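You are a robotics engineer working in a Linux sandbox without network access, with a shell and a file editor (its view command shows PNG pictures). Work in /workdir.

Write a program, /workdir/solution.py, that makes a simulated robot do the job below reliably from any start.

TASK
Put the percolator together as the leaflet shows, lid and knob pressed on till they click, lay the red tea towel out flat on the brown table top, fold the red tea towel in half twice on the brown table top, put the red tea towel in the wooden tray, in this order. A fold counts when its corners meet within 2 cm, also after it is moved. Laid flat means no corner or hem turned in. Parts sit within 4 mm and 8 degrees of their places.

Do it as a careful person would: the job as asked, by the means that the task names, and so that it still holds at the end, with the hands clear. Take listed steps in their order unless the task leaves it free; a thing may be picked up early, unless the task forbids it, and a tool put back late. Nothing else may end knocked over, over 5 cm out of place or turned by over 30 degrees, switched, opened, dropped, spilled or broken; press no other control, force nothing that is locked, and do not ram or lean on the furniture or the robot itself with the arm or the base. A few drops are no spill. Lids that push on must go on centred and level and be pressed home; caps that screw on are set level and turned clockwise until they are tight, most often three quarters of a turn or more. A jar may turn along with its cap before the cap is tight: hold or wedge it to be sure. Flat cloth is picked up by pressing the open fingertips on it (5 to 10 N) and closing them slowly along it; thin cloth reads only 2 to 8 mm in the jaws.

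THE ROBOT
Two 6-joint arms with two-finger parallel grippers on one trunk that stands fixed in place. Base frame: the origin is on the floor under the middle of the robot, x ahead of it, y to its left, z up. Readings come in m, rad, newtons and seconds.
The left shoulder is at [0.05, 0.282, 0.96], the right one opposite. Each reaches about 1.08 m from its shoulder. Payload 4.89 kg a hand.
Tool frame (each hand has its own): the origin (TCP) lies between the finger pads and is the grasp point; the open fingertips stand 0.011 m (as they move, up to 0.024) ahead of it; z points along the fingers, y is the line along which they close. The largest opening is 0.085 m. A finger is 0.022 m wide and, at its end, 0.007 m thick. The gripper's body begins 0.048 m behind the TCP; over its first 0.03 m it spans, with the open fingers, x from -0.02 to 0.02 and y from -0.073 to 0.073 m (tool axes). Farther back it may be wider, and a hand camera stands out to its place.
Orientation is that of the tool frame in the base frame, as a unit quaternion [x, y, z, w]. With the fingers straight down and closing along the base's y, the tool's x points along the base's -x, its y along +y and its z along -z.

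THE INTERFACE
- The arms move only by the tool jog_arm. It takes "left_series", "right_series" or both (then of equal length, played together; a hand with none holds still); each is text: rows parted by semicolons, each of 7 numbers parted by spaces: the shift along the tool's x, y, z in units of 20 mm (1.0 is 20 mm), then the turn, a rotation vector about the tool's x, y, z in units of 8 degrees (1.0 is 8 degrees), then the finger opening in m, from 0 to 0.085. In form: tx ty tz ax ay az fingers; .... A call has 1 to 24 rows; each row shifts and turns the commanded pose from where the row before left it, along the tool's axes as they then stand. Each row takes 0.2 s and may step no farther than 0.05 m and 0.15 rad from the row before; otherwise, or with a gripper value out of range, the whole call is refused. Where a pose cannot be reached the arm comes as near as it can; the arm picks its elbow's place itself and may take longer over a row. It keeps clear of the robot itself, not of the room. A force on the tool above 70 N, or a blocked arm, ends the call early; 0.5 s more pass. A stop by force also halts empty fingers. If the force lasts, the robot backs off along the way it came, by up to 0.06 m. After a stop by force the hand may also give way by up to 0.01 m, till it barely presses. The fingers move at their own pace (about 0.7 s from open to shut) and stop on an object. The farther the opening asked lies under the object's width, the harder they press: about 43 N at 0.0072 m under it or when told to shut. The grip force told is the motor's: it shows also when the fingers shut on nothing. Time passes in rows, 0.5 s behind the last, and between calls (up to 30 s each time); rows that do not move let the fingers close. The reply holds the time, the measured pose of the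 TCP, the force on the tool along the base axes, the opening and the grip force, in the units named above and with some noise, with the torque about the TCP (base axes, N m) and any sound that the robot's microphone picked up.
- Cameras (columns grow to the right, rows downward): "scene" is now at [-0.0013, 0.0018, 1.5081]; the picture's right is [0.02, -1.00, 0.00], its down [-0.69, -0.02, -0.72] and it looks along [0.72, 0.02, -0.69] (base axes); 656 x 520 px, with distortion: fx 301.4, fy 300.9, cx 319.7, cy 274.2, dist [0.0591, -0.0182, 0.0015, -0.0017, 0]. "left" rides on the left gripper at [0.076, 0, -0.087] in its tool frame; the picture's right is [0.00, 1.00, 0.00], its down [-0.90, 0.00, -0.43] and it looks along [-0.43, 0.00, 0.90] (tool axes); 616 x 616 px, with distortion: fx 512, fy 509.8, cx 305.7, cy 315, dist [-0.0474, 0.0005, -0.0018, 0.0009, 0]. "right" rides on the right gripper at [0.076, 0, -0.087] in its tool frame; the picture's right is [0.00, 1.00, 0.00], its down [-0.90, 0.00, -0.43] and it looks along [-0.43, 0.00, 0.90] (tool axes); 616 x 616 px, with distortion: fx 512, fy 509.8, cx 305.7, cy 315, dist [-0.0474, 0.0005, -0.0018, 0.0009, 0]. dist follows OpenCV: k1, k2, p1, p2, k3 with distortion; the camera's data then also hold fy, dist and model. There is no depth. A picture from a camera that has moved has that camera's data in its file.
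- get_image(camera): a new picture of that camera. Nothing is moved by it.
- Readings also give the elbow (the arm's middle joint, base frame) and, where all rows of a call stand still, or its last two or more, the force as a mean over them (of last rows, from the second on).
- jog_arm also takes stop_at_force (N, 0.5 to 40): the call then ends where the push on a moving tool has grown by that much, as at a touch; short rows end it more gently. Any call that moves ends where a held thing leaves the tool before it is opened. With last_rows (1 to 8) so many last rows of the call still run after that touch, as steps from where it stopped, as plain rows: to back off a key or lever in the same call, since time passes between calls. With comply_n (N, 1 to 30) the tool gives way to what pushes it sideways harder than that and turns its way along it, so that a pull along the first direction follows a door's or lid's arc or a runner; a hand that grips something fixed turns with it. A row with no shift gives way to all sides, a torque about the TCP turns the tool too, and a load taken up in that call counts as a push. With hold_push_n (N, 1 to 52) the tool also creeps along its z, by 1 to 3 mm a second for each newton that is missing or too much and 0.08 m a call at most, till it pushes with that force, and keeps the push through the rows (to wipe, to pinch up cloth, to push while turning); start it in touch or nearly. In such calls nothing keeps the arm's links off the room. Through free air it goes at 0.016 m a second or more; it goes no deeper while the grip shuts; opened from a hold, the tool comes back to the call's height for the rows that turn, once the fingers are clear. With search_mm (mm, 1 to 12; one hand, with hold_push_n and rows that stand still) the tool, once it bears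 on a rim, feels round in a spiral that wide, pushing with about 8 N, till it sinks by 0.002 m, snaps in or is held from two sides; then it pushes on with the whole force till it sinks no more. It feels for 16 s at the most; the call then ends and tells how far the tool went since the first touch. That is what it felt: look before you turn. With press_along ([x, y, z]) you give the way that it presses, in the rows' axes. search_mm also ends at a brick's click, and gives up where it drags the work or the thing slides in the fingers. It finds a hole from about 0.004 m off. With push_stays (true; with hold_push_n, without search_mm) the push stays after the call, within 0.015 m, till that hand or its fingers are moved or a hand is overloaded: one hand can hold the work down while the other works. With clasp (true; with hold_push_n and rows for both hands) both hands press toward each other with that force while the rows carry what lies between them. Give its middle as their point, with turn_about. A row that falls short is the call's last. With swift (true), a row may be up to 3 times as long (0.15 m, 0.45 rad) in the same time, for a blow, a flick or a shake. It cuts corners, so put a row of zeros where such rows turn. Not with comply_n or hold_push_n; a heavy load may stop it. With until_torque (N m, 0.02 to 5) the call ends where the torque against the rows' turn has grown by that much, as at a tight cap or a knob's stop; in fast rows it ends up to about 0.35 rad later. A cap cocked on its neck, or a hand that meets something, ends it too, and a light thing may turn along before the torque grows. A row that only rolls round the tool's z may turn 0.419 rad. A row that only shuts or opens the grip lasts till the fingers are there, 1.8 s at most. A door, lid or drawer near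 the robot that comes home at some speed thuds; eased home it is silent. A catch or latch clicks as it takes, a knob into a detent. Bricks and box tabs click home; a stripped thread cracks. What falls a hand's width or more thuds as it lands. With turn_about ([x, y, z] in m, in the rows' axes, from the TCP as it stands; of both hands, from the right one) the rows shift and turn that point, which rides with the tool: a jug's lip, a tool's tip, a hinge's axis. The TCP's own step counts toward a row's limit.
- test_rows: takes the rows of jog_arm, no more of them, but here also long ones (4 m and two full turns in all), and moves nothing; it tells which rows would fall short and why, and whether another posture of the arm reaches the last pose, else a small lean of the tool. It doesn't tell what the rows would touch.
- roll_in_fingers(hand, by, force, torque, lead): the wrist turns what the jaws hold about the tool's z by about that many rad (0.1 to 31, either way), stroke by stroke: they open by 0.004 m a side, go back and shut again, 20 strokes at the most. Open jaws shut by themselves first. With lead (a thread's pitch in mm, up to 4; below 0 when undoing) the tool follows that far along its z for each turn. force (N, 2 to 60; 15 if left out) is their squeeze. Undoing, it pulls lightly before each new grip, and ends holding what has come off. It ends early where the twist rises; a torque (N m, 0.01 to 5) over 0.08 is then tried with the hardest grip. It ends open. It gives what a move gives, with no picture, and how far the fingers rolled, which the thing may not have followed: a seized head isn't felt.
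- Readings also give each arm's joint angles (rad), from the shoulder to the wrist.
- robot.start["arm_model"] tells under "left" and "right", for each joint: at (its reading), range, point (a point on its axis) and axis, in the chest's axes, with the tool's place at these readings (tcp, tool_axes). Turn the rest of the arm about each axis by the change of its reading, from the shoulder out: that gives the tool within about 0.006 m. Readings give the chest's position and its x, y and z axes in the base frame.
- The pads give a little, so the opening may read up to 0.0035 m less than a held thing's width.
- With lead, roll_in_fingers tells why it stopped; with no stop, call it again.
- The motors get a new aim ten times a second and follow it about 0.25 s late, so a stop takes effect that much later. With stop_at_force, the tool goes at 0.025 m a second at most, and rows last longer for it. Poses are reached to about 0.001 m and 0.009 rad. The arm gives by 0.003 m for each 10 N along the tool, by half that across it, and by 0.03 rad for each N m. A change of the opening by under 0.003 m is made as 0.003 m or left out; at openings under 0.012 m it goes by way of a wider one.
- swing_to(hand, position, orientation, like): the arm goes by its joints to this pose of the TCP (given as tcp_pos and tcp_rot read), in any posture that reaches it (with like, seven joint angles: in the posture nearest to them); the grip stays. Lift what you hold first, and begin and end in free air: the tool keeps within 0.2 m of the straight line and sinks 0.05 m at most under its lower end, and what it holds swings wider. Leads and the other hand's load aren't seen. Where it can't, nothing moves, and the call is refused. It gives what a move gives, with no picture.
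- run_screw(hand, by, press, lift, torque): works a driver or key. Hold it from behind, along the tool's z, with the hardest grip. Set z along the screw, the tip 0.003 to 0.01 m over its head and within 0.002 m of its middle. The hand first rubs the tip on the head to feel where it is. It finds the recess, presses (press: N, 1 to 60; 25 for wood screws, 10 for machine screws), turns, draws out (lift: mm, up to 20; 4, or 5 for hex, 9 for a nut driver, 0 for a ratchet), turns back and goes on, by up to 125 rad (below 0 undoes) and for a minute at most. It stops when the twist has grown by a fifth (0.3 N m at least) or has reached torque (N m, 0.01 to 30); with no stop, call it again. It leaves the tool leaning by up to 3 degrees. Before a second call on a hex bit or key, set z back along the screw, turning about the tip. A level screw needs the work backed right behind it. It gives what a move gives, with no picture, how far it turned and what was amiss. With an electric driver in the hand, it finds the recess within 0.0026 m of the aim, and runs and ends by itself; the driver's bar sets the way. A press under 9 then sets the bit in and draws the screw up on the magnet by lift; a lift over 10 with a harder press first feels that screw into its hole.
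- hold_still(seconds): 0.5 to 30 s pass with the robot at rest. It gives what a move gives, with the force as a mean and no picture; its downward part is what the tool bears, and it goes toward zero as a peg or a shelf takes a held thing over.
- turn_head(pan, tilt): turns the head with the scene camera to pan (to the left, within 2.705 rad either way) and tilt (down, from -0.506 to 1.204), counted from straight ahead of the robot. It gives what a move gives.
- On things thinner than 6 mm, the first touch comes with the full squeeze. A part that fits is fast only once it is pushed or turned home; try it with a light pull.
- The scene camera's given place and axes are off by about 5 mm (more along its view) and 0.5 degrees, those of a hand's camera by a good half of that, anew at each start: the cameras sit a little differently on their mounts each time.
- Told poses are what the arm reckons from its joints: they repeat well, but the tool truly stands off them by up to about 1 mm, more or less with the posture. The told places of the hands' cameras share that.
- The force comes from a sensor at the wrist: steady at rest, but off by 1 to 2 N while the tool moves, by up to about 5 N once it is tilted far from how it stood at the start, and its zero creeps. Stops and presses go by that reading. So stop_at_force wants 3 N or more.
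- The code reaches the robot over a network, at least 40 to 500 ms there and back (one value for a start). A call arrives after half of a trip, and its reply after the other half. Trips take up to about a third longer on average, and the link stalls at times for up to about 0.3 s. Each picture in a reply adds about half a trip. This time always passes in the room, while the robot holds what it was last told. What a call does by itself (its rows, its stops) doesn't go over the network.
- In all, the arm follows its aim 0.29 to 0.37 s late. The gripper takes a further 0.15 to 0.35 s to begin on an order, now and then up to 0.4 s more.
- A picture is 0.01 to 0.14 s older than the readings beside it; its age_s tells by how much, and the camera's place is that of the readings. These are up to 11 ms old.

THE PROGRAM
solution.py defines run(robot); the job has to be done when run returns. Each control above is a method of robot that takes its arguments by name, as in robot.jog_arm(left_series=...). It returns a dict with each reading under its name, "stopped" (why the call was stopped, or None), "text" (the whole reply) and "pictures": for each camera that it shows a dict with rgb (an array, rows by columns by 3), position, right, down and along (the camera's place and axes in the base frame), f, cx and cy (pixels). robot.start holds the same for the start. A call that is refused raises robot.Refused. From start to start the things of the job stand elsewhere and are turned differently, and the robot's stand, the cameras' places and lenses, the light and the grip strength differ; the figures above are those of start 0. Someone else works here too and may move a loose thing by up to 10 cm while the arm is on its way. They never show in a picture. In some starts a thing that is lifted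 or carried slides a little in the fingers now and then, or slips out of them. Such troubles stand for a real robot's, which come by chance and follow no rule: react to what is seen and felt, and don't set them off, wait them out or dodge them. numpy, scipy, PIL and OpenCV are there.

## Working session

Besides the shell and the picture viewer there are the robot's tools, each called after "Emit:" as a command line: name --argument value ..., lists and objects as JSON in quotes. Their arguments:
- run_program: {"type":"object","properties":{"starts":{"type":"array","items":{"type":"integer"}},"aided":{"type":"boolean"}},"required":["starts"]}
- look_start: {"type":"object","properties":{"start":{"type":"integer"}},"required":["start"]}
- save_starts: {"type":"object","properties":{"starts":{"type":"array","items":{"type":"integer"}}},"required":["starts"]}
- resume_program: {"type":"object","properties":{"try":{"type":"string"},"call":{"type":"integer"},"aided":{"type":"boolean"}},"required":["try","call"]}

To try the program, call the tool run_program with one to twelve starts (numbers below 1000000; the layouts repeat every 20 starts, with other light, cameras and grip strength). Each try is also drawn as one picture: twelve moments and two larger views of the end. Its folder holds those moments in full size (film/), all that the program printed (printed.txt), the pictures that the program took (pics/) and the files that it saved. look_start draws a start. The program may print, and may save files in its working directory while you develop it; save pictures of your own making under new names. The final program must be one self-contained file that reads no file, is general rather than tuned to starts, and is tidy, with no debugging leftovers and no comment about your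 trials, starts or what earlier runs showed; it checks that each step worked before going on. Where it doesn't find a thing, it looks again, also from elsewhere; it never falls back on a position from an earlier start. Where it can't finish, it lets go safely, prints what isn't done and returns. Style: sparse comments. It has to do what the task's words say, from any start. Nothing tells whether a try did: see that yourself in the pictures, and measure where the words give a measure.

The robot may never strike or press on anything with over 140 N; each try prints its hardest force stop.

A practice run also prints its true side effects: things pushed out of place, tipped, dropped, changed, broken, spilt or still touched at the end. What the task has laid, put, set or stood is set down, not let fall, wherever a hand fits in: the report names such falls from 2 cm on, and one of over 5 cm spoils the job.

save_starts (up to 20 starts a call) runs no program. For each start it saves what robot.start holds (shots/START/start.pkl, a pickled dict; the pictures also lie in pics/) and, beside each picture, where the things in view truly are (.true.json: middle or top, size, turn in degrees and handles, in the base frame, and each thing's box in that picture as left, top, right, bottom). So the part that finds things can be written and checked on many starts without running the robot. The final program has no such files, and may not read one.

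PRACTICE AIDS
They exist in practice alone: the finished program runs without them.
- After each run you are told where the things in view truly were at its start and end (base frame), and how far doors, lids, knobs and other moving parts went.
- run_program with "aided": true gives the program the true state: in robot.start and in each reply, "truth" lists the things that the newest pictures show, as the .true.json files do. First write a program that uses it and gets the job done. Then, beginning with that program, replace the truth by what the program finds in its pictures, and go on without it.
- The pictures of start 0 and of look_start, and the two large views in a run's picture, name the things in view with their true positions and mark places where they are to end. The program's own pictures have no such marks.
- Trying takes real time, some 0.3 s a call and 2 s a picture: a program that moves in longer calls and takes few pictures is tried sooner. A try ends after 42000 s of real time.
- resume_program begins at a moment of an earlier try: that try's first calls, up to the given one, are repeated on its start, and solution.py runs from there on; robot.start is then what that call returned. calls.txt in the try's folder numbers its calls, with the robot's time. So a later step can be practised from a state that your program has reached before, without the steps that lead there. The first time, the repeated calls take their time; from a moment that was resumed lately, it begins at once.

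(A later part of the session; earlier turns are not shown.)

```bash
cd /workdir && cat src/a_geo.py src/d_rig.py src/z_run.py; cat dev/x6.py; cat full.sh; cat dev/dbg.py
```

```text
"""Puts the percolator together, then spreads the tea towel, folds it twice and lays it in the tray."""
from collections import namedtuple
from contextlib import suppress

import cv2
import numpy as np
from scipy import ndimage as ndi
from scipy.spatial.transform import Rotation as Rot

TABLE, FRONT = 0.74, 0.6
X, Y, UP = np.eye(3)
DOWN = np.diag([-1.0, 1.0, -1.0])
OPEN = 0.085


class Trouble(Exception):
    pass


def norm(v):
    return np.linalg.norm(v, axis=-1)


def unit(v):
    v = np.asarray(v, float)
    return v / (norm(v)[..., None] + 1e-12)


def cross(a, b):
    return a[..., 0] * b[..., 1] - a[..., 1] * b[..., 0]


def left_of(v):
    return np.stack([-v[..., 1], v[..., 0]], -1)


def heading(v):
    return np.degrees(np.arctan2(v[1], v[0]))


def toward(degrees):
    a = np.radians(degrees)
    return np.stack([np.cos(a), np.sin(a)], -1)


def at(xy, height=0.0):
    return np.array([xy[0], xy[1], TABLE + height])


def turn(axis, degrees):
    return Rot.from_rotvec(np.radians(degrees) * unit(axis)).as_matrix()


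def tool(yaw=0.0, lean=0.0, roll=0.0):
    """Fingers down, tipped by lean toward the heading yaw, and rolled about their own line."""
    return turn(UP, yaw) @ turn(Y, -lean) @ turn(UP, roll) @ DOWN


def tip_ahead(width):
    return np.sqrt(0.0575 ** 2 - (width / 2 - 0.0055) ** 2) - 0.033


def tip_drop(R, width):
    """How far the lowest point of the rounded fingertips lies under the TCP."""
    return -R[2, 2] * (tip_ahead(width) - 0.004) + 0.004 + 0.007 * abs(R[2, 0]) + (width / 2 + 0.006) * abs(R[2, 1])


class Chain:
    """An arm's kinematics."""

    def __init__(self, model, chest):
        self.used = [i for i, a in enumerate(model["axis"]) if np.any(a)]
        self.zero, self.range, point, axis = (np.array(model[k], float)[self.used] for k in ("at", "range", "point", "axis"))
        self.point, self.axis = point + chest, unit(axis)
        self.tcp = np.array(model["tcp"]) + chest
        self.axes = Rot.from_matrix(np.array(model["tool_axes"]).T).as_matrix()

    def forward(self, q):
        R, t, points, axes = np.eye(3), np.zeros(3), [], []
        for T, p, a in zip(Rot.from_rotvec(self.axis * (q - self.zero)[:, None]).as_matrix(), self.point, self.axis):
            points.append(R @ p + t)
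            axes.append(R @ a)
            t, R = t + R @ (p - T @ p), R @ T
        return R @ self.tcp + t, R @ self.axes, np.array(points), np.array(axes)

    def solve(self, pos, R, q):
        """Joint angles near q for the pose, or None where it is out of reach or close to a singular posture."""
        for _ in range(25):
            p0, R0, points, axes = self.forward(q)
            miss = np.r_[pos - p0, 0.3 * Rot.from_matrix(R @ R0.T).as_rotvec()]
            J = np.vstack([np.cross(axes, p0 - points).T, 0.3 * axes.T])
            if norm(miss) < 5e-4:
                return q if abs(q[2]) > 0.3 and abs(np.sin(q[4])) > 0.3 else None
            step = np.linalg.solve(J.T @ J + 1e-4 * np.eye(len(q)), J.T @ miss)
            q = np.clip(q + step * min(1, 0.4 / np.abs(step).max()), self.range[:, 0] + 0.06, self.range[:, 1] - 0.06)
        return None


# Moving the robot

def axes_of(angles):
    return Rot.from_rotvec(angles[:3], degrees=True).as_matrix() @ tool(angles[3])


class Rig:
    def __init__(self, robot):
        self.robot, self.reply, self.snaps = robot, robot.start, 0
        self.left, self.right = Hand(self, "left"), Hand(self, "right")

    def play(self, paths, **options):
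        """Sends rows of (place, axes, opening) for one hand or both; True if nothing stopped them."""
        last = {hand: (hand.pos, hand.R) for hand in paths}
        count = len(next(iter(paths.values())))
        size = int(np.ceil(count / np.ceil(count / 24)))
        for first in range(0, count, size):
            series = {}
            for hand, path in paths.items():
                rows = []
                for pos, R, hand.asked in path[first:first + size]:
                    pos0, R0 = last[hand]
                    spin = Rot.from_matrix(R0.T @ R).as_rotvec(degrees=True)
                    rows.append(" ".join("%.5f" % v for v in (*(R0.T @ (pos - pos0) / 0.02), *(spin / 8), hand.asked)))
                    last[hand] = pos, R
                series[hand.name + "_series"] = "; ".join(rows)
            self.reply = self.robot.jog_arm(**series, **options)
            self.snaps += "snap" in self.reply["text"]
            if self.reply["stopped"] or "out of reach" in self.reply["text"]:
                return False
        return True

    def glide(self, routes, speed=0.22, ease=0.4, **options):
        """Leads the hands together through their waypoints (place, axes, opening); what is None or left out stays."""
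        knots = {}
        for hand, route in routes.items():
            knots[hand] = [(hand.pos, hand.R, hand.asked)]
            for stop in route:
                knots[hand].append(tuple(old if new is None else new for old, new in zip(knots[hand][-1], (*stop, None, None))))
        poses = {hand: np.array([np.r_[pos, hand.angles(pos, R)] for pos, R, _ in k]) for hand, k in knots.items()}
        steps = np.diff(list(poses.values()), axis=1)
        legs = np.maximum(norm(steps[..., :3]) / speed, (norm(steps[..., 3:6]) + np.abs(steps[..., 6])) / 40).max(0) + 1e-3
        count = int(np.ceil((legs.sum() + ease) / 0.2))
        pace = np.minimum(1, np.minimum(np.arange(count) + 0.5, count - 0.5 - np.arange(count)) * 0.2 / max(ease, 1e-3))
        pace = pace if pace.sum() * 0.2 >= legs.sum() else np.ones(count)
        along = np.interp(np.cumsum(pace) / pace.sum() * legs.sum(), np.r_[0, np.cumsum(legs)], np.arange(len(legs) + 1))
        paths = {hand: [] for hand in routes}
        for hand, k in poses.items():
            for s in along:
                i = min(int(s), len(legs) - 1)
                x = k[i] + (k[i + 1] - k[i]) * (s - i)
                paths[hand].append((x[:3], axes_of(x[3:]), knots[hand][i + 1][2]))
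        return self.play(paths, **options)

    def wait(self, seconds=0.5):
        self.reply = self.robot.hold_still(seconds=seconds)

    def scene(self):
        return View(self.robot.get_image(camera="scene")["pictures"]["scene"])


class Hand:
    def __init__(self, rig, name):
        self.rig, self.name, self.asked = rig, name, OPEN
        self.side = 1 if name == "left" else -1
        self.chain = Chain(rig.reply["arm_model"][name], np.array(rig.reply["chest position"]))
        self.seat = camera_seat(rig.reply["pictures"][name])

    def reading(self, key):
        return np.array(self.rig.reply[self.name + "_" + key], float)

    pos = property(lambda self: self.reading("tcp_pos"))
    R = property(lambda self: Rot.from_quat(self.reading("tcp_rot")).as_matrix())
    width = property(lambda self: float(self.reading("width")))
    force = property(lambda self: self.reading("contact_force"))

    def look(self):
        picture = self.rig.robot.get_image(camera=self.name)["pictures"][self.name]
        if self.seat is None and self.width > OPEN - 0.001:
            self.seat = camera_seat(picture)
        return hand_view(picture, self.seat or (MOUNT_AT, MOUNT), self.width)

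    def bearing(self, xy):
        return heading(np.asarray(xy[:2]) - self.chain.point[0, :2])

    def angles(self, pos, R):
        """The axes as a tilt (rotation vector) after a yaw, in degrees; the yaw is counted the way the wrist gets there."""
        tilt = Rot.align_vectors([R[:, 2]], [-UP])[0]
        middle = self.bearing(pos) + 10 * self.side
        return np.r_[tilt.as_rotvec(degrees=True), middle + (heading(tilt.inv().apply(-R[:, 0])) - middle + 180) % 360 - 180]

    def reaches(self, *poses):
        q = self.reading("joint angles")[self.chain.used]
        for pos, R in poses:
            roll = self.side * (self.angles(pos, R)[3] - self.bearing(pos)) - 10
            q = self.chain.solve(pos, R, np.r_[q[:5], np.radians(roll)])
            if q is None or abs(roll) > 168:
                return False
        return True

    def leaning(self, pos, R):
        """The pose, with the fingers tipped away from the shoulder as far as the reach asks."""
        axis = np.r_[-left_of(toward(self.bearing(pos))), 0]
        tipped = [turn(axis, lean) @ R for lean in range(0, 50, 8)]
        return pos, next((T for T in tipped if self.reaches((pos, T))), tipped[-1])

    def move(self, *route, **options):
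        return self.rig.glide({self: route}, **options)

    def shift(self, by, **options):
        return self.move((self.pos + by,), **options)

    def settle(self, pos, R):
        self.move((pos, R), speed=0.12)
        if norm(self.pos - pos) > 0.0012:
            self.move((pos, R), speed=0.12, ease=0.2)

    def feel(self, pos, speed=0.025, force=4):
        """Goes straight toward pos; True if it got there without a touch."""
        return self.move((pos,), speed=speed, ease=0, stop_at_force=force)

    def bear(self, force):
        """Rises or sinks a little, till the wrist reads this upward force; True if it does."""
        for _ in range(3):
            extra = self.force[2] - force
            if abs(extra) < 1.2:
                break
            self.shift(UP * 0.00055 * extra, speed=0.03, ease=0.2)
        return abs(self.force[2] - force) < 1.5

    def grip(self, width):
        self.rig.play({self: [(self.pos, self.R, width)]})
        return self.width


def run(robot):
    rig = Rig(robot)
    worker = percolator = Assembly(rig)
    undone = ["the percolator is put together", "the towel lies folded in the tray", "the percolator is back in its place"]
    try:
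        percolator.run()
        home = percolator.make_room()
        log("STATE", percolator.places[POT.name].tolist(), percolator.spout)
        undone.pop(0)
        worker = Towel(rig, percolator.pot_posts())
        worker.run()
        undone.pop(0)
        worker.fly({})
        worker = percolator
        percolator.slide(home)
        print("Done.")
    except (Trouble, Again, robot.Refused) as why:
        print("Stopped: %s. Not done: %s." % (why, "; ".join(undone)))
        with suppress(Trouble, Again, robot.Refused):
            worker.put_down()
    with suppress(robot.Refused):
        rig.glide({hand: [hand.leaning(at(hand.pos, max(hand.pos[2] - TABLE, 0.3)), hand.R)] for hand in (rig.left, rig.right)})
def run(robot):
    rig,pot,towel=resumed(robot); hand=rig.left; towel.holders=[rig.right]
    sight=see_towel([hand.look()])
    towel.let_go([rig.right]); hand=rig.right
    def iron(fold,out,push,rows,span=0.03):
        p=towel.aim(hand,fold-0.025*out,-span/2*out,(left_of(out),-left_of(out)),span)
        up=p._replace(rise=-0.002)
        towel.fly({hand:(*shutting(up,1,0.06),0)})
        hand.move(shutting(up,1,0.006),speed=0.07)
        SHOT('over',[hand])
        shares=np.r_[[1]*6,np.linspace(1,0,9)[1:],0,0]
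        rig.play({hand:[(*shutting(up,made,0.006),span*(1-asked)) for made,asked in zip(shares,np.r_[shares[2:],0,0])]},hold_push_n=4)
        SHOT('swept',[hand])
        if push:
            dz=hand.pos[2]-shutting(up,0,0)[0][2]
            rig.play({hand:[(*shutting(p._replace(rise=r),0,dz),span) for r in [-0.001,0,0.001]+[0.002]*rows]},hold_push_n=push)
            SHOT('pressed',[hand])
        hand.shift(UP*0.06,speed=0.06)
        SHOT('up',[hand])
        rig.wait(3)
        SHOT('later',[hand])
    K=np.array(TRUTH('red tea towel')['own_corners'])[1][:2]
    P=points_of(sight.mask); near=P[norm(P-K)<0.04]; out=unit(K-near.mean(0))
    line=near[np.abs((near-K)@left_of(out))<0.004]; fold=K+out*((line-K)@out).max()
    log('fold',fold,out,K)
    iron(fold,out,0,0)
    iron(fold,out,8,6)
    iron(fold,out,20,20)
#!/bin/bash
# full.sh CAP : dev build of the whole program
cd /workdir; cat src/[a-z]_*.py dev/dbg.py dev/r2.py > solution.py; echo "CAP=${1:-900}" >> solution.py; python3 -m pyflakes solution.py 2>/dev/null; python3 -c "import ast;ast.parse(open('solution.py').read())"


np.set_printoptions(precision=4, suppress=True, linewidth=200)
_log = open('log.txt', 'w')
_state = {}
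def log(*a): print('%5.1f' % _state.get('time', 0), *a, file=_log, flush=True)
_N={'pot':'percolator pot','pump stem':'pump stem','basket':'grounds basket','spreader disc':'spreader disc','lid':'percolator lid','knob':'lid knob'}
def TRUTH(s):
    t=_state.get('truth',{}).get(_N.get(getattr(s,'name',None),s))
    return t and {k:t[k] for k in(('own_corners','lies_open','top_z') if 'own_corners' in t else ('centre','tilt','foot_top_z')) if k in t}
CAP=9e9
class Cap(Exception): pass
class Spy:
    def __init__(s, robot): s._r=robot; s.start=robot.start; s.Refused=robot.Refused; s.n=0
    def __getattr__(s, k):
        f=getattr(s._r,k)
        def g(**kw):
            if _state.get('time',0)>CAP: raise Cap()
            r=f(**kw); s.n+=1
            if 'time' in r: _state['time']=r['time']
            for t in r.get('truth') or []: _state.setdefault('truth',{})[t['name']]=t
            if k=='get_image': log('  pic',s.n,kw['camera'])
            else:
                ex=[l[:160] for l in r['text'].split('\n') if l and not l.startswith(('left_','right_','time','chest','head','left joints','right joints'))]
                if ex: log('  !!',s.n,ex)
            return r
        return g
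def SHOT(what, hands):
    for h in hands: h.look()
    log(what, [(h.pos, round(h.width * 1000, 1), h.force.round(0)) for h in hands], TRUTH("red tea towel"), MEET())
def SCENE(what, hands):
    hands=list(hands); hands[0].rig.scene()
    log(what, [(h.pos, round(h.width * 1000, 1)) for h in hands], TRUTH("red tea towel"), MEET())
def MEET():
    t=TRUTH("red tea towel")
    if not t: return ''
    k=np.array(t['own_corners']); d=norm(k[:,None]-k)[np.triu_indices(4,1)]
    return 'MEET %s'%np.sort(d*1000).round().astype(int) if d.min()<0.04 else ''
def SPANS(sight):
    near, far = midline(sight.mask); line = unit(far - near); side = left_of(line); mid = (near + far) / 2
    w = [2 * span_at(sight.mask, p, line, a)[1] for p, a in ((near, 0.025), (mid, 0), (far, -0.025))]
    d = [2 * span_at(sight.mask, mid, side, a)[1] for a in (w[1] / 2 - 0.028, 0, 0.028 - w[1] / 2)]
    return 'W', np.round(np.array(w) * 1000), 'D', np.round(np.array(d) * 1000)
```

```bash
cd /workdir && cat src/b_eye.py src/c_parts.py
```

```text
# Cameras

MOUNT_AT = np.array([0.0764, 0.0, -0.0868])
MOUNT = turn(Y, -25.48) @ turn(UP, 90)


def sample(image, uv):
    flat = uv.reshape(-1, 2).astype(np.float32)
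    grid = np.pad(flat, ((0, -len(flat) % 512), (0, 0))).reshape(-1, 512, 2)
    out = cv2.remap(image, grid, None, cv2.INTER_LINEAR, borderMode=cv2.BORDER_REPLICATE)
    return out.reshape(-1, *image.shape[2:])[:len(flat)].reshape(*uv.shape[:-1], *image.shape[2:])


class View:
    def __init__(self, picture):
        self.rgb = np.ascontiguousarray(picture["rgb"])
        self.pos = np.array(picture["position"], float)
        self.R = Rot.from_matrix(np.array([picture[k] for k in ("right", "down", "along")], float).T).as_matrix()
        self.K = np.array([[picture["f"], 0, picture["cx"]], [0, picture.get("fy", picture["f"]), picture["cy"]], [0, 0, 1.0]])
        self.dist = np.array(picture.get("dist", np.zeros(5)), float)
        self.tone = cv2.GaussianBlur(np.sqrt(self.rgb.astype(np.float32) + 4), (0, 0), 0.8)
        self.mask = np.pad(np.full(np.subtract(self.rgb.shape[:2], 6), 255, np.uint8), 3)

    def project(self, points):
        c = (np.asarray(points, float) - self.pos) @ self.R
        x, y = (np.clip(c[..., i] / np.maximum(c[..., 2], 1e-3), -1.7, 1.7) for i in (0, 1))
        k1, k2, p1, p2, k3 = self.dist
        r = x * x + y * y
        near = np.minimum(r, 2.5)
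        gain = 1 + near * (k1 + near * (k2 + near * k3))
        u, v = x * gain + 2 * p1 * x * y + p2 * (r + 2 * x * x), y * gain + p1 * (r + 2 * y * y) + 2 * p2 * x * y
        return np.stack([self.K[0, 0] * u + self.K[0, 2], self.K[1, 1] * v + self.K[1, 2]], -1)

    def sees(self, uv):
        return sample(self.mask, uv) > 200

    def hide(self, points, margin=0):
        hull = cv2.convexHull(self.project(points).round().astype(np.int32))
        cv2.fillConvexPoly(self.mask, hull, 0)
        if margin:
            cv2.polylines(self.mask, [hull], True, 0, 2 * margin)

    def normals(self, points, tangents):
        uv = self.project(points)
        return uv, -left_of(unit(self.project(points + 1e-4 * tangents) - uv))

    def steps(self, uv, normals, polarity, span=0.7):
        d = sample(self.tone, uv + normals * span) - sample(self.tone, uv - normals * span)
        return np.where(polarity == 0, np.sqrt((d * d).mean(-1)), np.maximum(0, polarity * d.mean(-1)))


def fit_edges(view, model, guess, spread, reaches=(5, 3, 1.5, 1.5)):
    """Moves a model's edges (points, tangents, polarities) onto the picture's; gives its parameters and the share found."""
    x, spread, share = np.array(guess, float), np.array(spread, float), 0.0
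    for reach in reaches:
        points, tangents, polarity = model(x)
        uv, n = view.normals(points, tangents)
        off = np.arange(-reach - 0.5, reach + 0.51, 0.5)
        s = view.steps(uv[:, None] + off[:, None] * n[:, None], n[:, None], polarity[:, None])
        peak = (s[:, 1:-1] >= s[:, :-2]) & (s[:, 1:-1] > s[:, 2:])
        i, k = np.arange(len(s)), (peak * s[:, 1:-1] * np.exp(-0.5 * (off[1:-1] / reach) ** 2)).argmax(1) + 1
        before, top, after = s[i, k - 1], s[i, k], s[i, k + 1]
        seen = view.sees(uv)
        good = seen & peak[i, k - 1] & (top > 0.2)
        if good.sum() < 8:
            return x, 0.0
        aim = uv + (off[k] + 0.25 * good * (before - after) / np.minimum(before - 2 * top + after, -1e-6))[:, None] * n

        def miss(y):
            return ((view.project(model(y)[0]) - aim) * n).sum(1)

        J = np.stack([(miss(x + e * 1e-3) - miss(x)) * 1e3 for e in np.diag(spread)], 1)
        for _ in range(6):
            r = miss(x)
            w = good * np.minimum(top, 0.8) / (1 + (r / (0.35 * reach)) ** 2) ** 2
            x = x - spread * np.linalg.solve(J.T @ (J * w[:, None]) + np.eye(len(x)), J.T @ (w * r) + (x - guess) / spread)
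        share = (good & (np.abs(miss(x)) < 1.0)).sum() / max(seen.sum(), 0.4 * len(seen))
    return x, share


def pad_edges():
    """The edges of the open finger pads, in the tool frame."""
    face, joint, back, near, far, tip, heel, nose = 0.0425, 0.04397, 0.04909, 0.011, -0.01086, 0.01093, -0.0265, 0.00913
    lines = [((near, joint, -0.0245), (near, joint, 0.004), -1, 16), ((near, back, 0.004), (near, back, -0.0245), 0, 16),
             ((far, face, -0.0245), (far, face, 0.004), 1, 16), ((-0.005, face, tip), (0.005, face, tip), 1, 8),
             ((near, 0.048, heel), (near, 0.045, heel), -1, 8), ((0.01, 0.0435, nose), (0.01, 0.048, nose), 0, 8)]
    rows = [(*(p * [1, side, 1]), *(unit(np.subtract(b, a)) * [1, side, 1]), polarity * side)
            for side in (1, -1) for a, b, polarity, count in lines for p in np.linspace(a, b, count)]
    return np.array(rows)[:, :3], np.array(rows)[:, 3:6], np.array(rows)[:, 6]


def camera_seat(picture):
    """Where the hand's camera truly sits on the tool, from where it sees the open pads; None if they don't show well."""
    view = View(picture)
    view.pos, view.R = MOUNT_AT, MOUNT
    points, tangents, polarity = pad_edges()
    grid = np.arange(-0.0108, 0.011, 0.0006)
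    shifts = np.stack(np.meshgrid(grid, grid, grid[::2]), -1).reshape(-1, 3)
    _, n = view.normals(points, tangents)
    score = np.minimum(view.steps(view.project(points[::3] + shifts[:, None]), n[::3], polarity[::3], 2.0), 1.2).mean(1)
    x, share = fit_edges(view, lambda y: (Rot.from_rotvec(y[3:]).apply(points) + y[:3], tangents, polarity),
                         np.r_[shifts[score.argmax()], 0, -0.0032, 0], [0.01] * 3 + [0.005] * 3)
    back = turn(Y, -0.18) @ Rot.from_rotvec(-x[3:]).as_matrix()
    return (back @ (MOUNT_AT - x[:3]), back @ MOUNT) if share > 0.75 else None


def box(xs, ys, zs):
    return np.array([(x, y, z) for x in xs for y in ys for z in zs])


def hand_view(picture, seat, width):
    view = View(picture)
    view.tool_R = view.R @ MOUNT.T
    view.tool_pos = view.pos - view.tool_R @ MOUNT_AT
    view.pos, view.R = view.tool_pos + view.tool_R @ seat[0], view.tool_R @ seat[1]
    y, tip = width / 2, tip_ahead(width)
    pad = box((-0.011, 0.011), (y, y + 0.0066), (tip - 0.002, tip - 0.038))
    link = np.vstack([box((-0.007, 0.007), (y + 0.006, y + 0.013), [tip - 0.007]),
                      box((-0.013, 0.013), (y + 0.002, y + 0.016), (tip - 0.036, tip - 0.07))])
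    knuckle = np.vstack([box((-0.014, 0.014), (y + 0.01, y + 0.033), [tip - 0.045]), box((-0.014, 0.014), (y + 0.01, 0.07), [-0.058])])
    for side in (1, -1):
        for piece in (pad, link, knuckle):
            view.hide(view.tool_pos + (piece * [1, side, 1]) @ view.tool_R.T, 4)
    return view


def chroma(rgb, blur=1.0):
    x = np.log(cv2.GaussianBlur(rgb.astype(np.float32), (0, 0), blur) + 4)
    return x[..., 0] - x[..., 1], x[..., 1] - x[..., 2], x.mean(2)


# The percolator's parts as the cameras see them

# rings: (radius, height, polarity, whole); walls: (radius, height) at both ends; paint: (radius, height) of a plain ring
Shape = namedtuple("Shape", "name colour radius top rings walls paint")
POT = Shape("pot", "blue", 0.05, 0.125, [(0.043, 0.125, 0, True), (0.0398, 0.125, -1, True), (0.05, 0.0, 0, False)],
            [(0.0497, 0.005, 0.0433, 0.12)], (0.036, 0.118))
STEM = Shape("pump stem", "grey", 0.025, 0.116, [(0.025, 0.0035, 1, True), (0.01, 0.061, 0, True), (0.0038, 0.1152, 0, True)],
             [(0.004, 0.072, 0.004, 0.112)], (0.017, 0.004))
BASKET = Shape("basket", "grey", 0.029, 0.038, [(0.029, 0.038, 1, True), (0.0263, 0.038, -1, True), (0.007, 0.037, 1, True),
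                                                (0.0044, 0.037, -1, True), (0.029, 0.0, 0, False)], [], (0.02, 0.03))
DISC = Shape("spreader disc", "grey", 0.03, 0.014, [(0.0297, 0.0033, 1, True), (0.008, 0.014, 0, True), (0.0044, 0.014, -1, True)],
             [], (0.026, 0.003))
LID = Shape("lid", "blue", 0.045, 0.029, [(0.0445, 0.0094, 0, True), (0.009, 0.029, 0, True)], [], (0.033, 0.013))
KNOB = Shape("knob", "green", 0.015, 0.026, [(0.015, 0.023, 1, True), (0.015, 0.0, 0, False)], [(0.015, 0.003, 0.015, 0.02)],
             (0.008, 0.024))
PARTS = [STEM, BASKET, DISC, LID, KNOB]
Pose = namedtuple("Pose", "foot axis share")


def edges_of(shape, foot, axis, eye, density=1.0):
    """The edges of a round thing that show from the eye; foot may be an array of places."""
    foot = np.asarray(foot, float)[..., None, :]
    u = unit(eye - foot - ((eye - foot) @ axis)[..., None] * axis)
    v = np.cross(axis, u)
    points, tangents, polarity = [], [], []
    for radius, height, sign, whole in shape.rings:
        count = int(density * (12 + 1100 * radius))
        a = (np.linspace(0, 2 * np.pi, count, endpoint=False) if whole else np.linspace(-1.1, 1.1, count // 2))[:, None]
        points.append(foot + height * axis + radius * (np.cos(a) * u + np.sin(a) * v))
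        tangents.append(np.cos(a) * v - np.sin(a) * u)
        polarity += [sign] * len(a)
    for r0, h0, r1, h1 in shape.walls:
        t = np.linspace(0, 1, int(8 * density))[:, None]
        radius, height = r0 + (r1 - r0) * t, h0 + (h1 - h0) * t
        slant = np.clip((r0 + (r1 - r0) / (h1 - h0) * ((eye - foot) @ axis - h0)) / ((eye - foot) * u).sum(-1), -0.9, 0.9)[..., None]
        for side in (1, -1):
            points.append(foot + height * axis + radius * (slant * u + side * np.sqrt(1 - slant ** 2) * v))
            tangents.append(np.broadcast_to(axis, points[-1].shape))
            polarity += [0] * len(t)
    return np.concatenate(points, -2), np.concatenate(tangents, -2), np.array(polarity)


def fit_shape(view, shape, foot, axis=UP, shift=0.004, lift=0.0006, tilt=1e-4, reaches=(5, 3, 1.5, 1.5)):
    top = foot + shape.top * axis

    def pose(x):
        leaning = Rot.from_rotvec([x[3], x[4], 0]).apply(axis)
        return top + x[:3] - shape.top * leaning, leaning

    x, share = fit_edges(view, lambda y: edges_of(shape, *pose(y), view.pos), np.zeros(5), [shift, shift, lift, tilt, tilt], reaches)
    return Pose(*pose(x), share)


def edge_scores(view, shape, feet, axis=UP, span=1.5):
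    points, tangents, polarity = edges_of(shape, feet, axis, view.pos, 0.5)
    uv, n = view.normals(points, tangents)
    seen = view.sees(uv)
    return (np.minimum(view.steps(uv, n, polarity, span), 1.0) * seen).sum(-1) / np.maximum(seen.sum(-1), 0.6 * seen.shape[-1])


def painted(view, colour):
    red, yellow, _ = chroma(view.rgb, 1.5)
    if colour == "blue":
        return (red + yellow < -0.25).astype(np.float32)
    pale = (np.abs(yellow) < 0.22) & (red > -0.3)
    return (pale & (red < (0.04 if colour == "green" else 0.22))).astype(np.float32)


def best_fit(view, shape, feet, gap, tries=3, span=1.5, axis=UP, **freedom):
    """Fits the shape from the most promising of these places."""
    best = Pose(np.zeros(3), UP, 0.0)
    scores = edge_scores(view, shape, feet, axis, span) if len(feet) else np.zeros(1)
    for _ in range(tries):
        if scores.max() < 0.2:
            break
        foot = feet[scores.argmax()]
        best = max(best, fit_shape(view, shape, foot, axis, **freedom), key=lambda p: p.share)
        scores = scores * (norm(feet - foot) > gap)
    return best


def grid(xs, ys, zs, step):
    return np.stack(np.meshgrid(*(np.arange(lo, hi + 1e-6, step) for lo, hi in (xs, ys, zs))), -1).reshape(-1, 3)


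def find_on_table(view, shape, xs, ys, height=0.0):
    step = np.clip(0.006 * (view.pos[2] - TABLE - height - shape.top), 0.001, 0.0025)
    feet = grid(xs, ys, [TABLE + height] * 2, step)
    uv = view.project(feet[:, None] + np.c_[shape.paint[0] * toward(np.arange(0, 360, 45)), np.full(8, shape.paint[1])])
    seen = view.sees(uv)
    feet = feet[(sample(painted(view, shape.colour), uv) * seen).sum(1) > np.maximum(0.7 * seen.sum(1), 2.5)]
    return best_fit(view, shape, feet, 0.005, 5)
```

```bash
cd /workdir && cat src/e_pot.py
```

```text
# Putting the percolator together

# grip: the width held; opening: the jaws before and after; tips: the fingertips' height over the part's foot;
# entry, seat: the height of its foot over the table where it meets its place and where it is home
Job = namedtuple("Job", "shape grip opening tips entry seat clicks")
JOBS = [Job(STEM, 0.008, 0.03, 0.092, 0.012, 0.004, False), Job(BASKET, 0.014, 0.026, 0.0292, 0.120, 0.065, False),
        Job(DISC, 0.016, 0.034, 0.005, 0.120, 0.103, False), Job(LID, 0.018, 0.038, 0.0195, 0.125, 0.1186, True),
        Job(KNOB, 0.03, 0.048, 0.010, 0.1476, 0.137, True)]
LID_SEAT = JOBS[3].seat


def hand_balls(width):
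    """The hand as balls (x, y, z, radius) in the tool frame."""
    y, tip = width / 2, tip_ahead(width)
    half = [(x, y + 0.004, z, 0.006) for x in (-0.006, 0.006) for z in (tip - 0.006, tip - 0.018)]
    half += [(0, y + 0.006, tip - 0.035, 0.014), (0, y + 0.018, tip - 0.052, 0.018), (0, 0.053, -0.065, 0.02), (0, 0.02, -0.068, 0.022)]
    middle = [(0, 0, -0.11, 0.045), (0, 0, -0.16, 0.045), (0.045, 0, -0.1, 0.02), (0.08, 0.012, -0.095, 0.022), (0.08, -0.012, -0.095, 0.022)]
    return np.array(half + [(x, -y, z, r) for x, y, z, r in half] + middle)


def clearance(pos, R, width, posts):
    """The least gap between the hand and upright posts (x, y, radius, height)."""
    balls, posts = hand_balls(width), np.array(posts)
    centres = (pos + balls[:, :3] @ R.T)[:, None]
    beside, above = norm(centres[..., :2] - posts[:, :2]) - posts[:, 2], centres[..., 2] - TABLE - posts[:, 3]
    return (np.hypot(np.maximum(beside, 0), np.maximum(above, 0)) - balls[:, 3:]).min()


def spout_heading(view, foot):
    red, yellow, light = chroma(view.rgb)
    dark = ((light < np.median(light) - 0.3) & (np.abs(red) < 0.2) & (np.abs(yellow) < 0.2)).astype(np.float32)
    body = View.__new__(View)
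    body.__dict__.update(view.__dict__, mask=view.mask.copy())
    body.hide(np.array([foot + [*(r * toward(a)), h] for a in range(0, 360, 15) for r, h in ((0.05, 0), (0.043, 0.125))]), 2)
    angles = np.arange(0, 360, 2)
    score = 0
    for image, outline in ((painted(view, "blue"), [(0.062, 0.078), (0.068, 0.088), (0.074, 0.1), (0.078, 0.11)]),
                           (dark, [(-0.058, 0.11), (-0.07, 0.11), (-0.078, 0.1), (-0.078, 0.08), (-0.078, 0.06), (-0.068, 0.04)])):
        uv = view.project(np.stack([foot + np.c_[r * toward(angles), np.full(len(angles), h)] for r, h in outline], 1))
        score = score + ((sample(image, uv) - 0.3) * body.sees(uv)).mean(1)
    return angles[ndi.gaussian_filter1d(score, 2, mode="wrap").argmax()]


def right_edge(view):
    """Where the table ends on the right: the wood's grain runs along y, so the first sharp change along y is its edge."""
    ys = np.arange(-0.36, -0.66, -0.002)
    uv = view.project(np.stack([*np.meshgrid(np.arange(0.66, 0.92, 0.004), ys), np.full((len(ys), 65), TABLE)], -1))
    tone, seen = sample(view.tone, uv), view.sees(uv)
    both = seen[3:] & seen[:-3]
    share = (both & (norm(tone[3:] - tone[:-3]) > 0.5)).sum(1) / np.maximum(both.sum(1), 15)
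    ends = np.flatnonzero((share > 0.7) | (both.sum(1) < 15))
    return ys[ends[0] if len(ends) else -1]


class Assembly:
    def __init__(self, rig):
        self.rig, self.hand = rig, rig.right
        self.places, self.spout, self.stem_off, self.done, self.taken_at = {}, 0.0, np.zeros(3), [], None

    def pot_posts(self):
        pot = self.places[POT.name][:2]
        return [(*pot, 0.05, 0.135), (*pot, 0.016, 0.165 if KNOB in self.done else 0.135)] + [
            (*(pot + r * toward(self.spout)), 0.014, 0.122) for r in (-0.078, -0.06, 0.06, 0.078)]

    def posts(self, without):
        return self.pot_posts() + [(*self.places[s.name][:2], s.radius, s.top) for s in PARTS if s is not without and s not in self.done]

    def travel(self, pos, R, width=None, height=0.2):
        hand = self.hand
        z = max(TABLE + height, min(hand.pos[2], pos[2]))
        return hand.move((np.r_[hand.pos[:2], max(z, hand.pos[2])],), (np.r_[pos[:2], max(z, pos[2])], R, width), (pos,))

    def locate(self, view, shape, span=None):
        """Finds a thing on the table, anywhere or within span of its last place, and notes where it stands."""
        xs, ys = ((0.62, 1.05), (-0.6, 0.3)) if span is None else self.places[shape.name][:2, None] + [-span, span]
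        lidded = shape is POT and LID in self.done
        found = find_on_table(view, LID if lidded else shape, xs, ys, LID_SEAT * lidded)
        log("locate", shape.name, span, found.foot, round(found.share, 2))
        if found.share < (0.64 if span is None else 0.58):
            return None
        self.places[shape.name] = at(found.foot)
        if shape is POT and span is None:
            self.spout = spout_heading(view, at(found.foot))
        return found.foot - UP * LID_SEAT * lidded

    def survey(self, wanted):
        """Looks over the table from one place after another; gives the wanted things that it doesn't find."""
        missing = list(wanted)
        spots = [(0.7, -0.3, 0), (0.83, -0.3, 10), (0.82, -0.05, 10), (0.7, -0.04, 0), (0.7, 0.14, 0), (0.7, -0.46, 0),
                 (0.84, -0.46, 10), (0.76, -0.18, 5)]
        if wanted[0].name in self.places:
            x, y = self.places[wanted[0].name][:2]
            spots.insert(0, (np.clip(x - 0.03, 0.68, 0.84), y, 3))
        for x, y, lean in spots:
            self.travel(at((x, y), 0.31), tool(0, lean), OPEN if self.hand.asked > 0 else None)
            view = self.hand.look()
            missing = [shape for shape in missing if self.locate(view, shape) is None]
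            if not missing:
                break
        return missing

    def find(self, *wanted):
        missing = self.survey(wanted)
        if missing:
            raise Trouble("the %s was not found standing on the table" % missing[0].name)

    def held_at(self, job, foot, R):
        return foot + UP * (job.tips + tip_drop(R, job.grip))

    def plan(self, job):
        """The tool's axes for taking the part and for setting it in the pot."""
        hand, foot, pot = self.hand, self.places[job.shape.name], self.places[POT.name]
        options = []
        for lean in (10, 18, 26, 34):
            for swing in (0, 20, -20, 40, -40, 60, -60, 80, -80, 100, -100):
                R = tool(hand.bearing(foot) + swing, lean)
                gap = min(clearance(self.held_at(job, foot, R) + UP * h, R, job.opening, self.posts(job.shape)) for h in (0, 0.03, 0.06))
                options.append((lean / 10 + abs(swing) / 50 + 400 * max(0, 0.015 - gap), lean, R))
        for _, lean, R in sorted(options, key=lambda o: o[0]):
            over = tool(hand.bearing(pot), lean)
            if hand.reaches((self.held_at(job, foot, R), R), (self.held_at(job, foot + UP * 0.17, R), R),
                            (self.held_at(job, pot + UP * (max(job.entry, 0.125) + 0.05), over), over)):
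                return R, over
        raise Trouble("the %s is out of reach" % job.shape.name)

    def take(self, job):
        """Grips the part; gives the axes to carry it with and its pose in the tool, or None."""
        hand, shape = self.hand, job.shape
        R, over = self.plan(job)
        self.travel(at(self.places[shape.name], shape.top + 0.045), R, job.opening)
        foot = self.locate(hand.look(), shape, 0.02)
        if foot is None:
            return None
        grasp = self.held_at(job, foot, R)
        hand.settle(np.r_[grasp[:2], TABLE + shape.top + 0.004 + tip_drop(R, job.opening)], R)
        hand.feel(grasp)
        log("down", (hand.pos - grasp) * 1000, hand.force)
        if norm(hand.pos - grasp) < 0.003 and abs(hand.grip(0) - job.grip) < 0.005:
            self.taken_at = grasp, R
            return over, Pose(hand.R.T @ (foot - hand.pos), hand.R.T @ UP, 1.0)
        hand.grip(job.opening)
        return None

    def in_hand(self, view, shape, held):
        """The part's pose in the tool as the picture shows it, for it may have slid."""
        plain = shape._replace(rings=[(r, h, 0, whole) for r, h, _, whole in shape.rings])
        best = held._replace(share=0.5)
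        for slant in (0, 5, -5, 11, -11):
            T = turn(Y, slant)
            feet = view.tool_pos + (T @ held.foot + grid((-0.006, 0.006), (0, 0), (-0.003, 0.009), 0.001)) @ view.tool_R.T
            found = best_fit(view, plain, feet, 0.002, axis=view.tool_R @ T @ held.axis, shift=0.002, lift=0.002, tilt=0.04)
            if found.share > best.share:
                best = Pose(view.tool_R.T @ (found.foot - view.tool_pos), view.tool_R.T @ found.axis, found.share)
            if best.share > 0.62:
                break
        log("held", (best.foot - held.foot) * 1000, np.degrees(best.axis - held.axis), round(best.share, 2))
        return best

    def press(self, push):
        hand = self.hand
        self.rig.play({hand: [(hand.pos, hand.R, 0)] * 5}, hold_push_n=push, press_along=list(-hand.R[2]))
        log("press", push, hand.pos, hand.force, hand.width)

    def insert(self, job, R, held):
        """Brings the held part to its seat; False if it left the fingers on the way."""
        hand, shape = self.hand, job.shape
        for nudge in (0 * X, 0 * X, X, -X, Y, -Y):
            for _ in range(3):
                over = self.places[POT.name] + UP * (max(job.entry, 0.125) + 0.045) - R @ held.foot
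                self.travel(over, R, height=over[2] - TABLE)
                if abs(hand.width - job.grip) > 0.005:
                    return False
                view = hand.look()
                held = self.in_hand(view, shape, held)
                view.hide(edges_of(shape, view.tool_pos + view.tool_R @ held.foot, view.tool_R @ held.axis, view.pos)[0], 3)
                pot = self.locate(view, POT, 0.012)
                if pot is not None:
                    break
                self.find(POT)
            else:
                raise Trouble("the pot was not found")
            upright = Rot.align_vectors([UP], [R @ held.axis])[0].as_matrix() @ R
            base = pot + 0.002 * nudge + self.stem_off * (shape in (BASKET, DISC)) - upright @ held.foot
            hand.settle(base + UP * (job.entry + 0.005), upright)
            rest, snaps = hand.force[2], self.rig.snaps
            if hand.feel(base + UP * max(job.entry - 0.006, job.seat - 0.004), 0.01) and job.entry - job.seat > 0.003:
                hand.feel(base + UP * (job.seat - 0.005), 0.02)
            log("in", (hand.pos - base) * 1000, hand.force)
            if abs(hand.width - job.grip) > 0.005:
                return False
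            if job.clicks:
                self.press(20)
            if self.rig.snaps > snaps or hand.pos[2] - base[2] < job.seat + (0.004 if job.clicks else 0.008):
                for push in (35, 46) * job.clicks:
                    if self.rig.snaps == snaps:
                        self.press(push)
                hand.bear(rest + 1)
                hand.grip(job.grip + 0.008)
                hand.move((at(hand.pos, max(0.125, job.seat + shape.top) + 0.06),))
                if job.clicks and self.rig.snaps == snaps:
                    self.push_home(job)
                return True
            hand.bear(rest)
        raise Trouble("the %s would not go into its place" % shape.name)

    def push_home(self, job):
        """Presses on the part's top with the shut fingers."""
        hand, pot = self.hand, self.places[POT.name]
        R = tool(hand.bearing(pot), 10)
        top = at(pot, job.seat + job.shape.top + tip_drop(R, 0)) - R[:, 2] * [1, 1, 0] * tip_ahead(0)
        hand.move((top + UP * 0.015, R, 0))
        rest = hand.force[2]
        hand.feel(top - UP * 0.005)
        self.press(52)
        hand.bear(rest)
        hand.move((hand.pos + UP * 0.04, None, job.opening))

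    def seated(self, job):
        """Looks whether the part sits in its place."""
        view, shape = self.hand.look(), job.shape
        pot = self.places[POT.name]
        if not job.clicks:
            pot = fit_shape(view, POT, pot, lift=0.002).foot
        found = best_fit(view, shape, grid(*(pot[:2, None] + [-0.005, 0.005]), [pot[2] + job.seat] * 2, 0.0007), 0.002, lift=0.001)
        off = (found.foot - pot) * [1, 1, 0]
        log("seated", (found.foot - pot) * 1000, round(found.share, 2), TRUTH(shape))
        if shape in (STEM, BASKET) and found.share > 0.45:
            self.stem_off = off
        return found.share > (0.35 if shape is STEM else 0.5) and norm(off) < 0.005

    def fit(self, job):
        for _ in range(5):
            taken = self.take(job)
            if taken and self.insert(job, *taken):
                if self.seated(job) or self.survey([job.shape]):
                    return
            else:
                self.hand.move((at(self.hand.pos, 0.22), None, job.opening))
                if taken and self.survey([job.shape]):
                    pot = self.places[POT.name]
                    self.travel(at(pot, 0.21), tool(self.hand.bearing(pot), 10), job.opening)
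                    if self.seated(job):
                        return self.push_home(job) if job.clicks else None
                self.find(job.shape, POT)
        raise Trouble("the %s is not in its place" % job.shape.name)

    def put_down(self):
        """Sets a part that is still in the hand back where it was taken."""
        hand = self.hand
        if hand.asked == 0 and hand.width > 0.004:
            if self.taken_at:
                grasp, R = self.taken_at
                self.travel(grasp + UP * 0.03, R, height=0.3)
                hand.feel(grasp - UP * 0.01)
            hand.grip(hand.width + 0.012)
            hand.shift(UP * 0.06, speed=0.08)

    def run(self):
        self.find(POT, *PARTS)
        for job in JOBS:
            log("==", job.shape.name)
            self.fit(job)
            self.done.append(job.shape)
        self.taken_at = None

    def slide(self, goal):
        """Leads the finished percolator over the table by its knob, with a light pull that also tries the knob and the lid."""
        hand, job = self.hand, JOBS[-1]
        for _ in range(4):
            pot = self.places[POT.name]
            R = next((R for R in (tool(hand.bearing(pot), lean) for lean in (10, 18, 26))
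                      if hand.reaches((at(pot, 0.24), R), (at(goal, 0.24), R))), tool(hand.bearing(pot), 34))
            self.travel(at(pot, 0.215), R, job.opening, 0.215)
            pot = self.locate(hand.look(), POT, 0.02)
            if pot is None:
                self.find(POT)
                continue
            grasp = self.held_at(job, pot + UP * job.seat, R)
            hand.settle(grasp + UP * 0.022, R)
            hand.feel(grasp)
            rest = hand.force[2]
            fast = abs(hand.grip(0) - job.grip) < 0.005 and hand.bear(rest - 2.5)
            log("pull", fast, hand.force, (hand.pos - grasp) * 1000)
            if fast:
                hand.shift(at(goal) - at(pot), speed=0.07)
                self.places[POT.name] = at(pot + hand.pos - grasp)
                log("slid", hand.force, (hand.pos - grasp) * 1000)
            else:
                hand.feel(grasp - UP * 0.003)
            hand.bear(rest + 1)
            hand.grip(job.opening)
            hand.move((at(hand.pos, 0.215),))
            if not fast:
                self.push_home(job)
            elif self.locate(hand.look(), POT, 0.01) is not None and self.seated(job) and norm(self.places[POT.name] - at(goal)) < 0.015:
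                return
        raise Trouble("the percolator's lid and knob don't hold")

    def make_room(self):
        """Sets the percolator aside; gives the place where it stood."""
        home = self.places[POT.name]
        self.travel(at((0.74, -0.46), 0.31), tool(), OPEN)
        edge = right_edge(self.hand.look())
        log("edge", edge)
        self.slide((min(home[0], 0.85), min(home[1], max(edge + 0.075, -0.46))))
        return home
```

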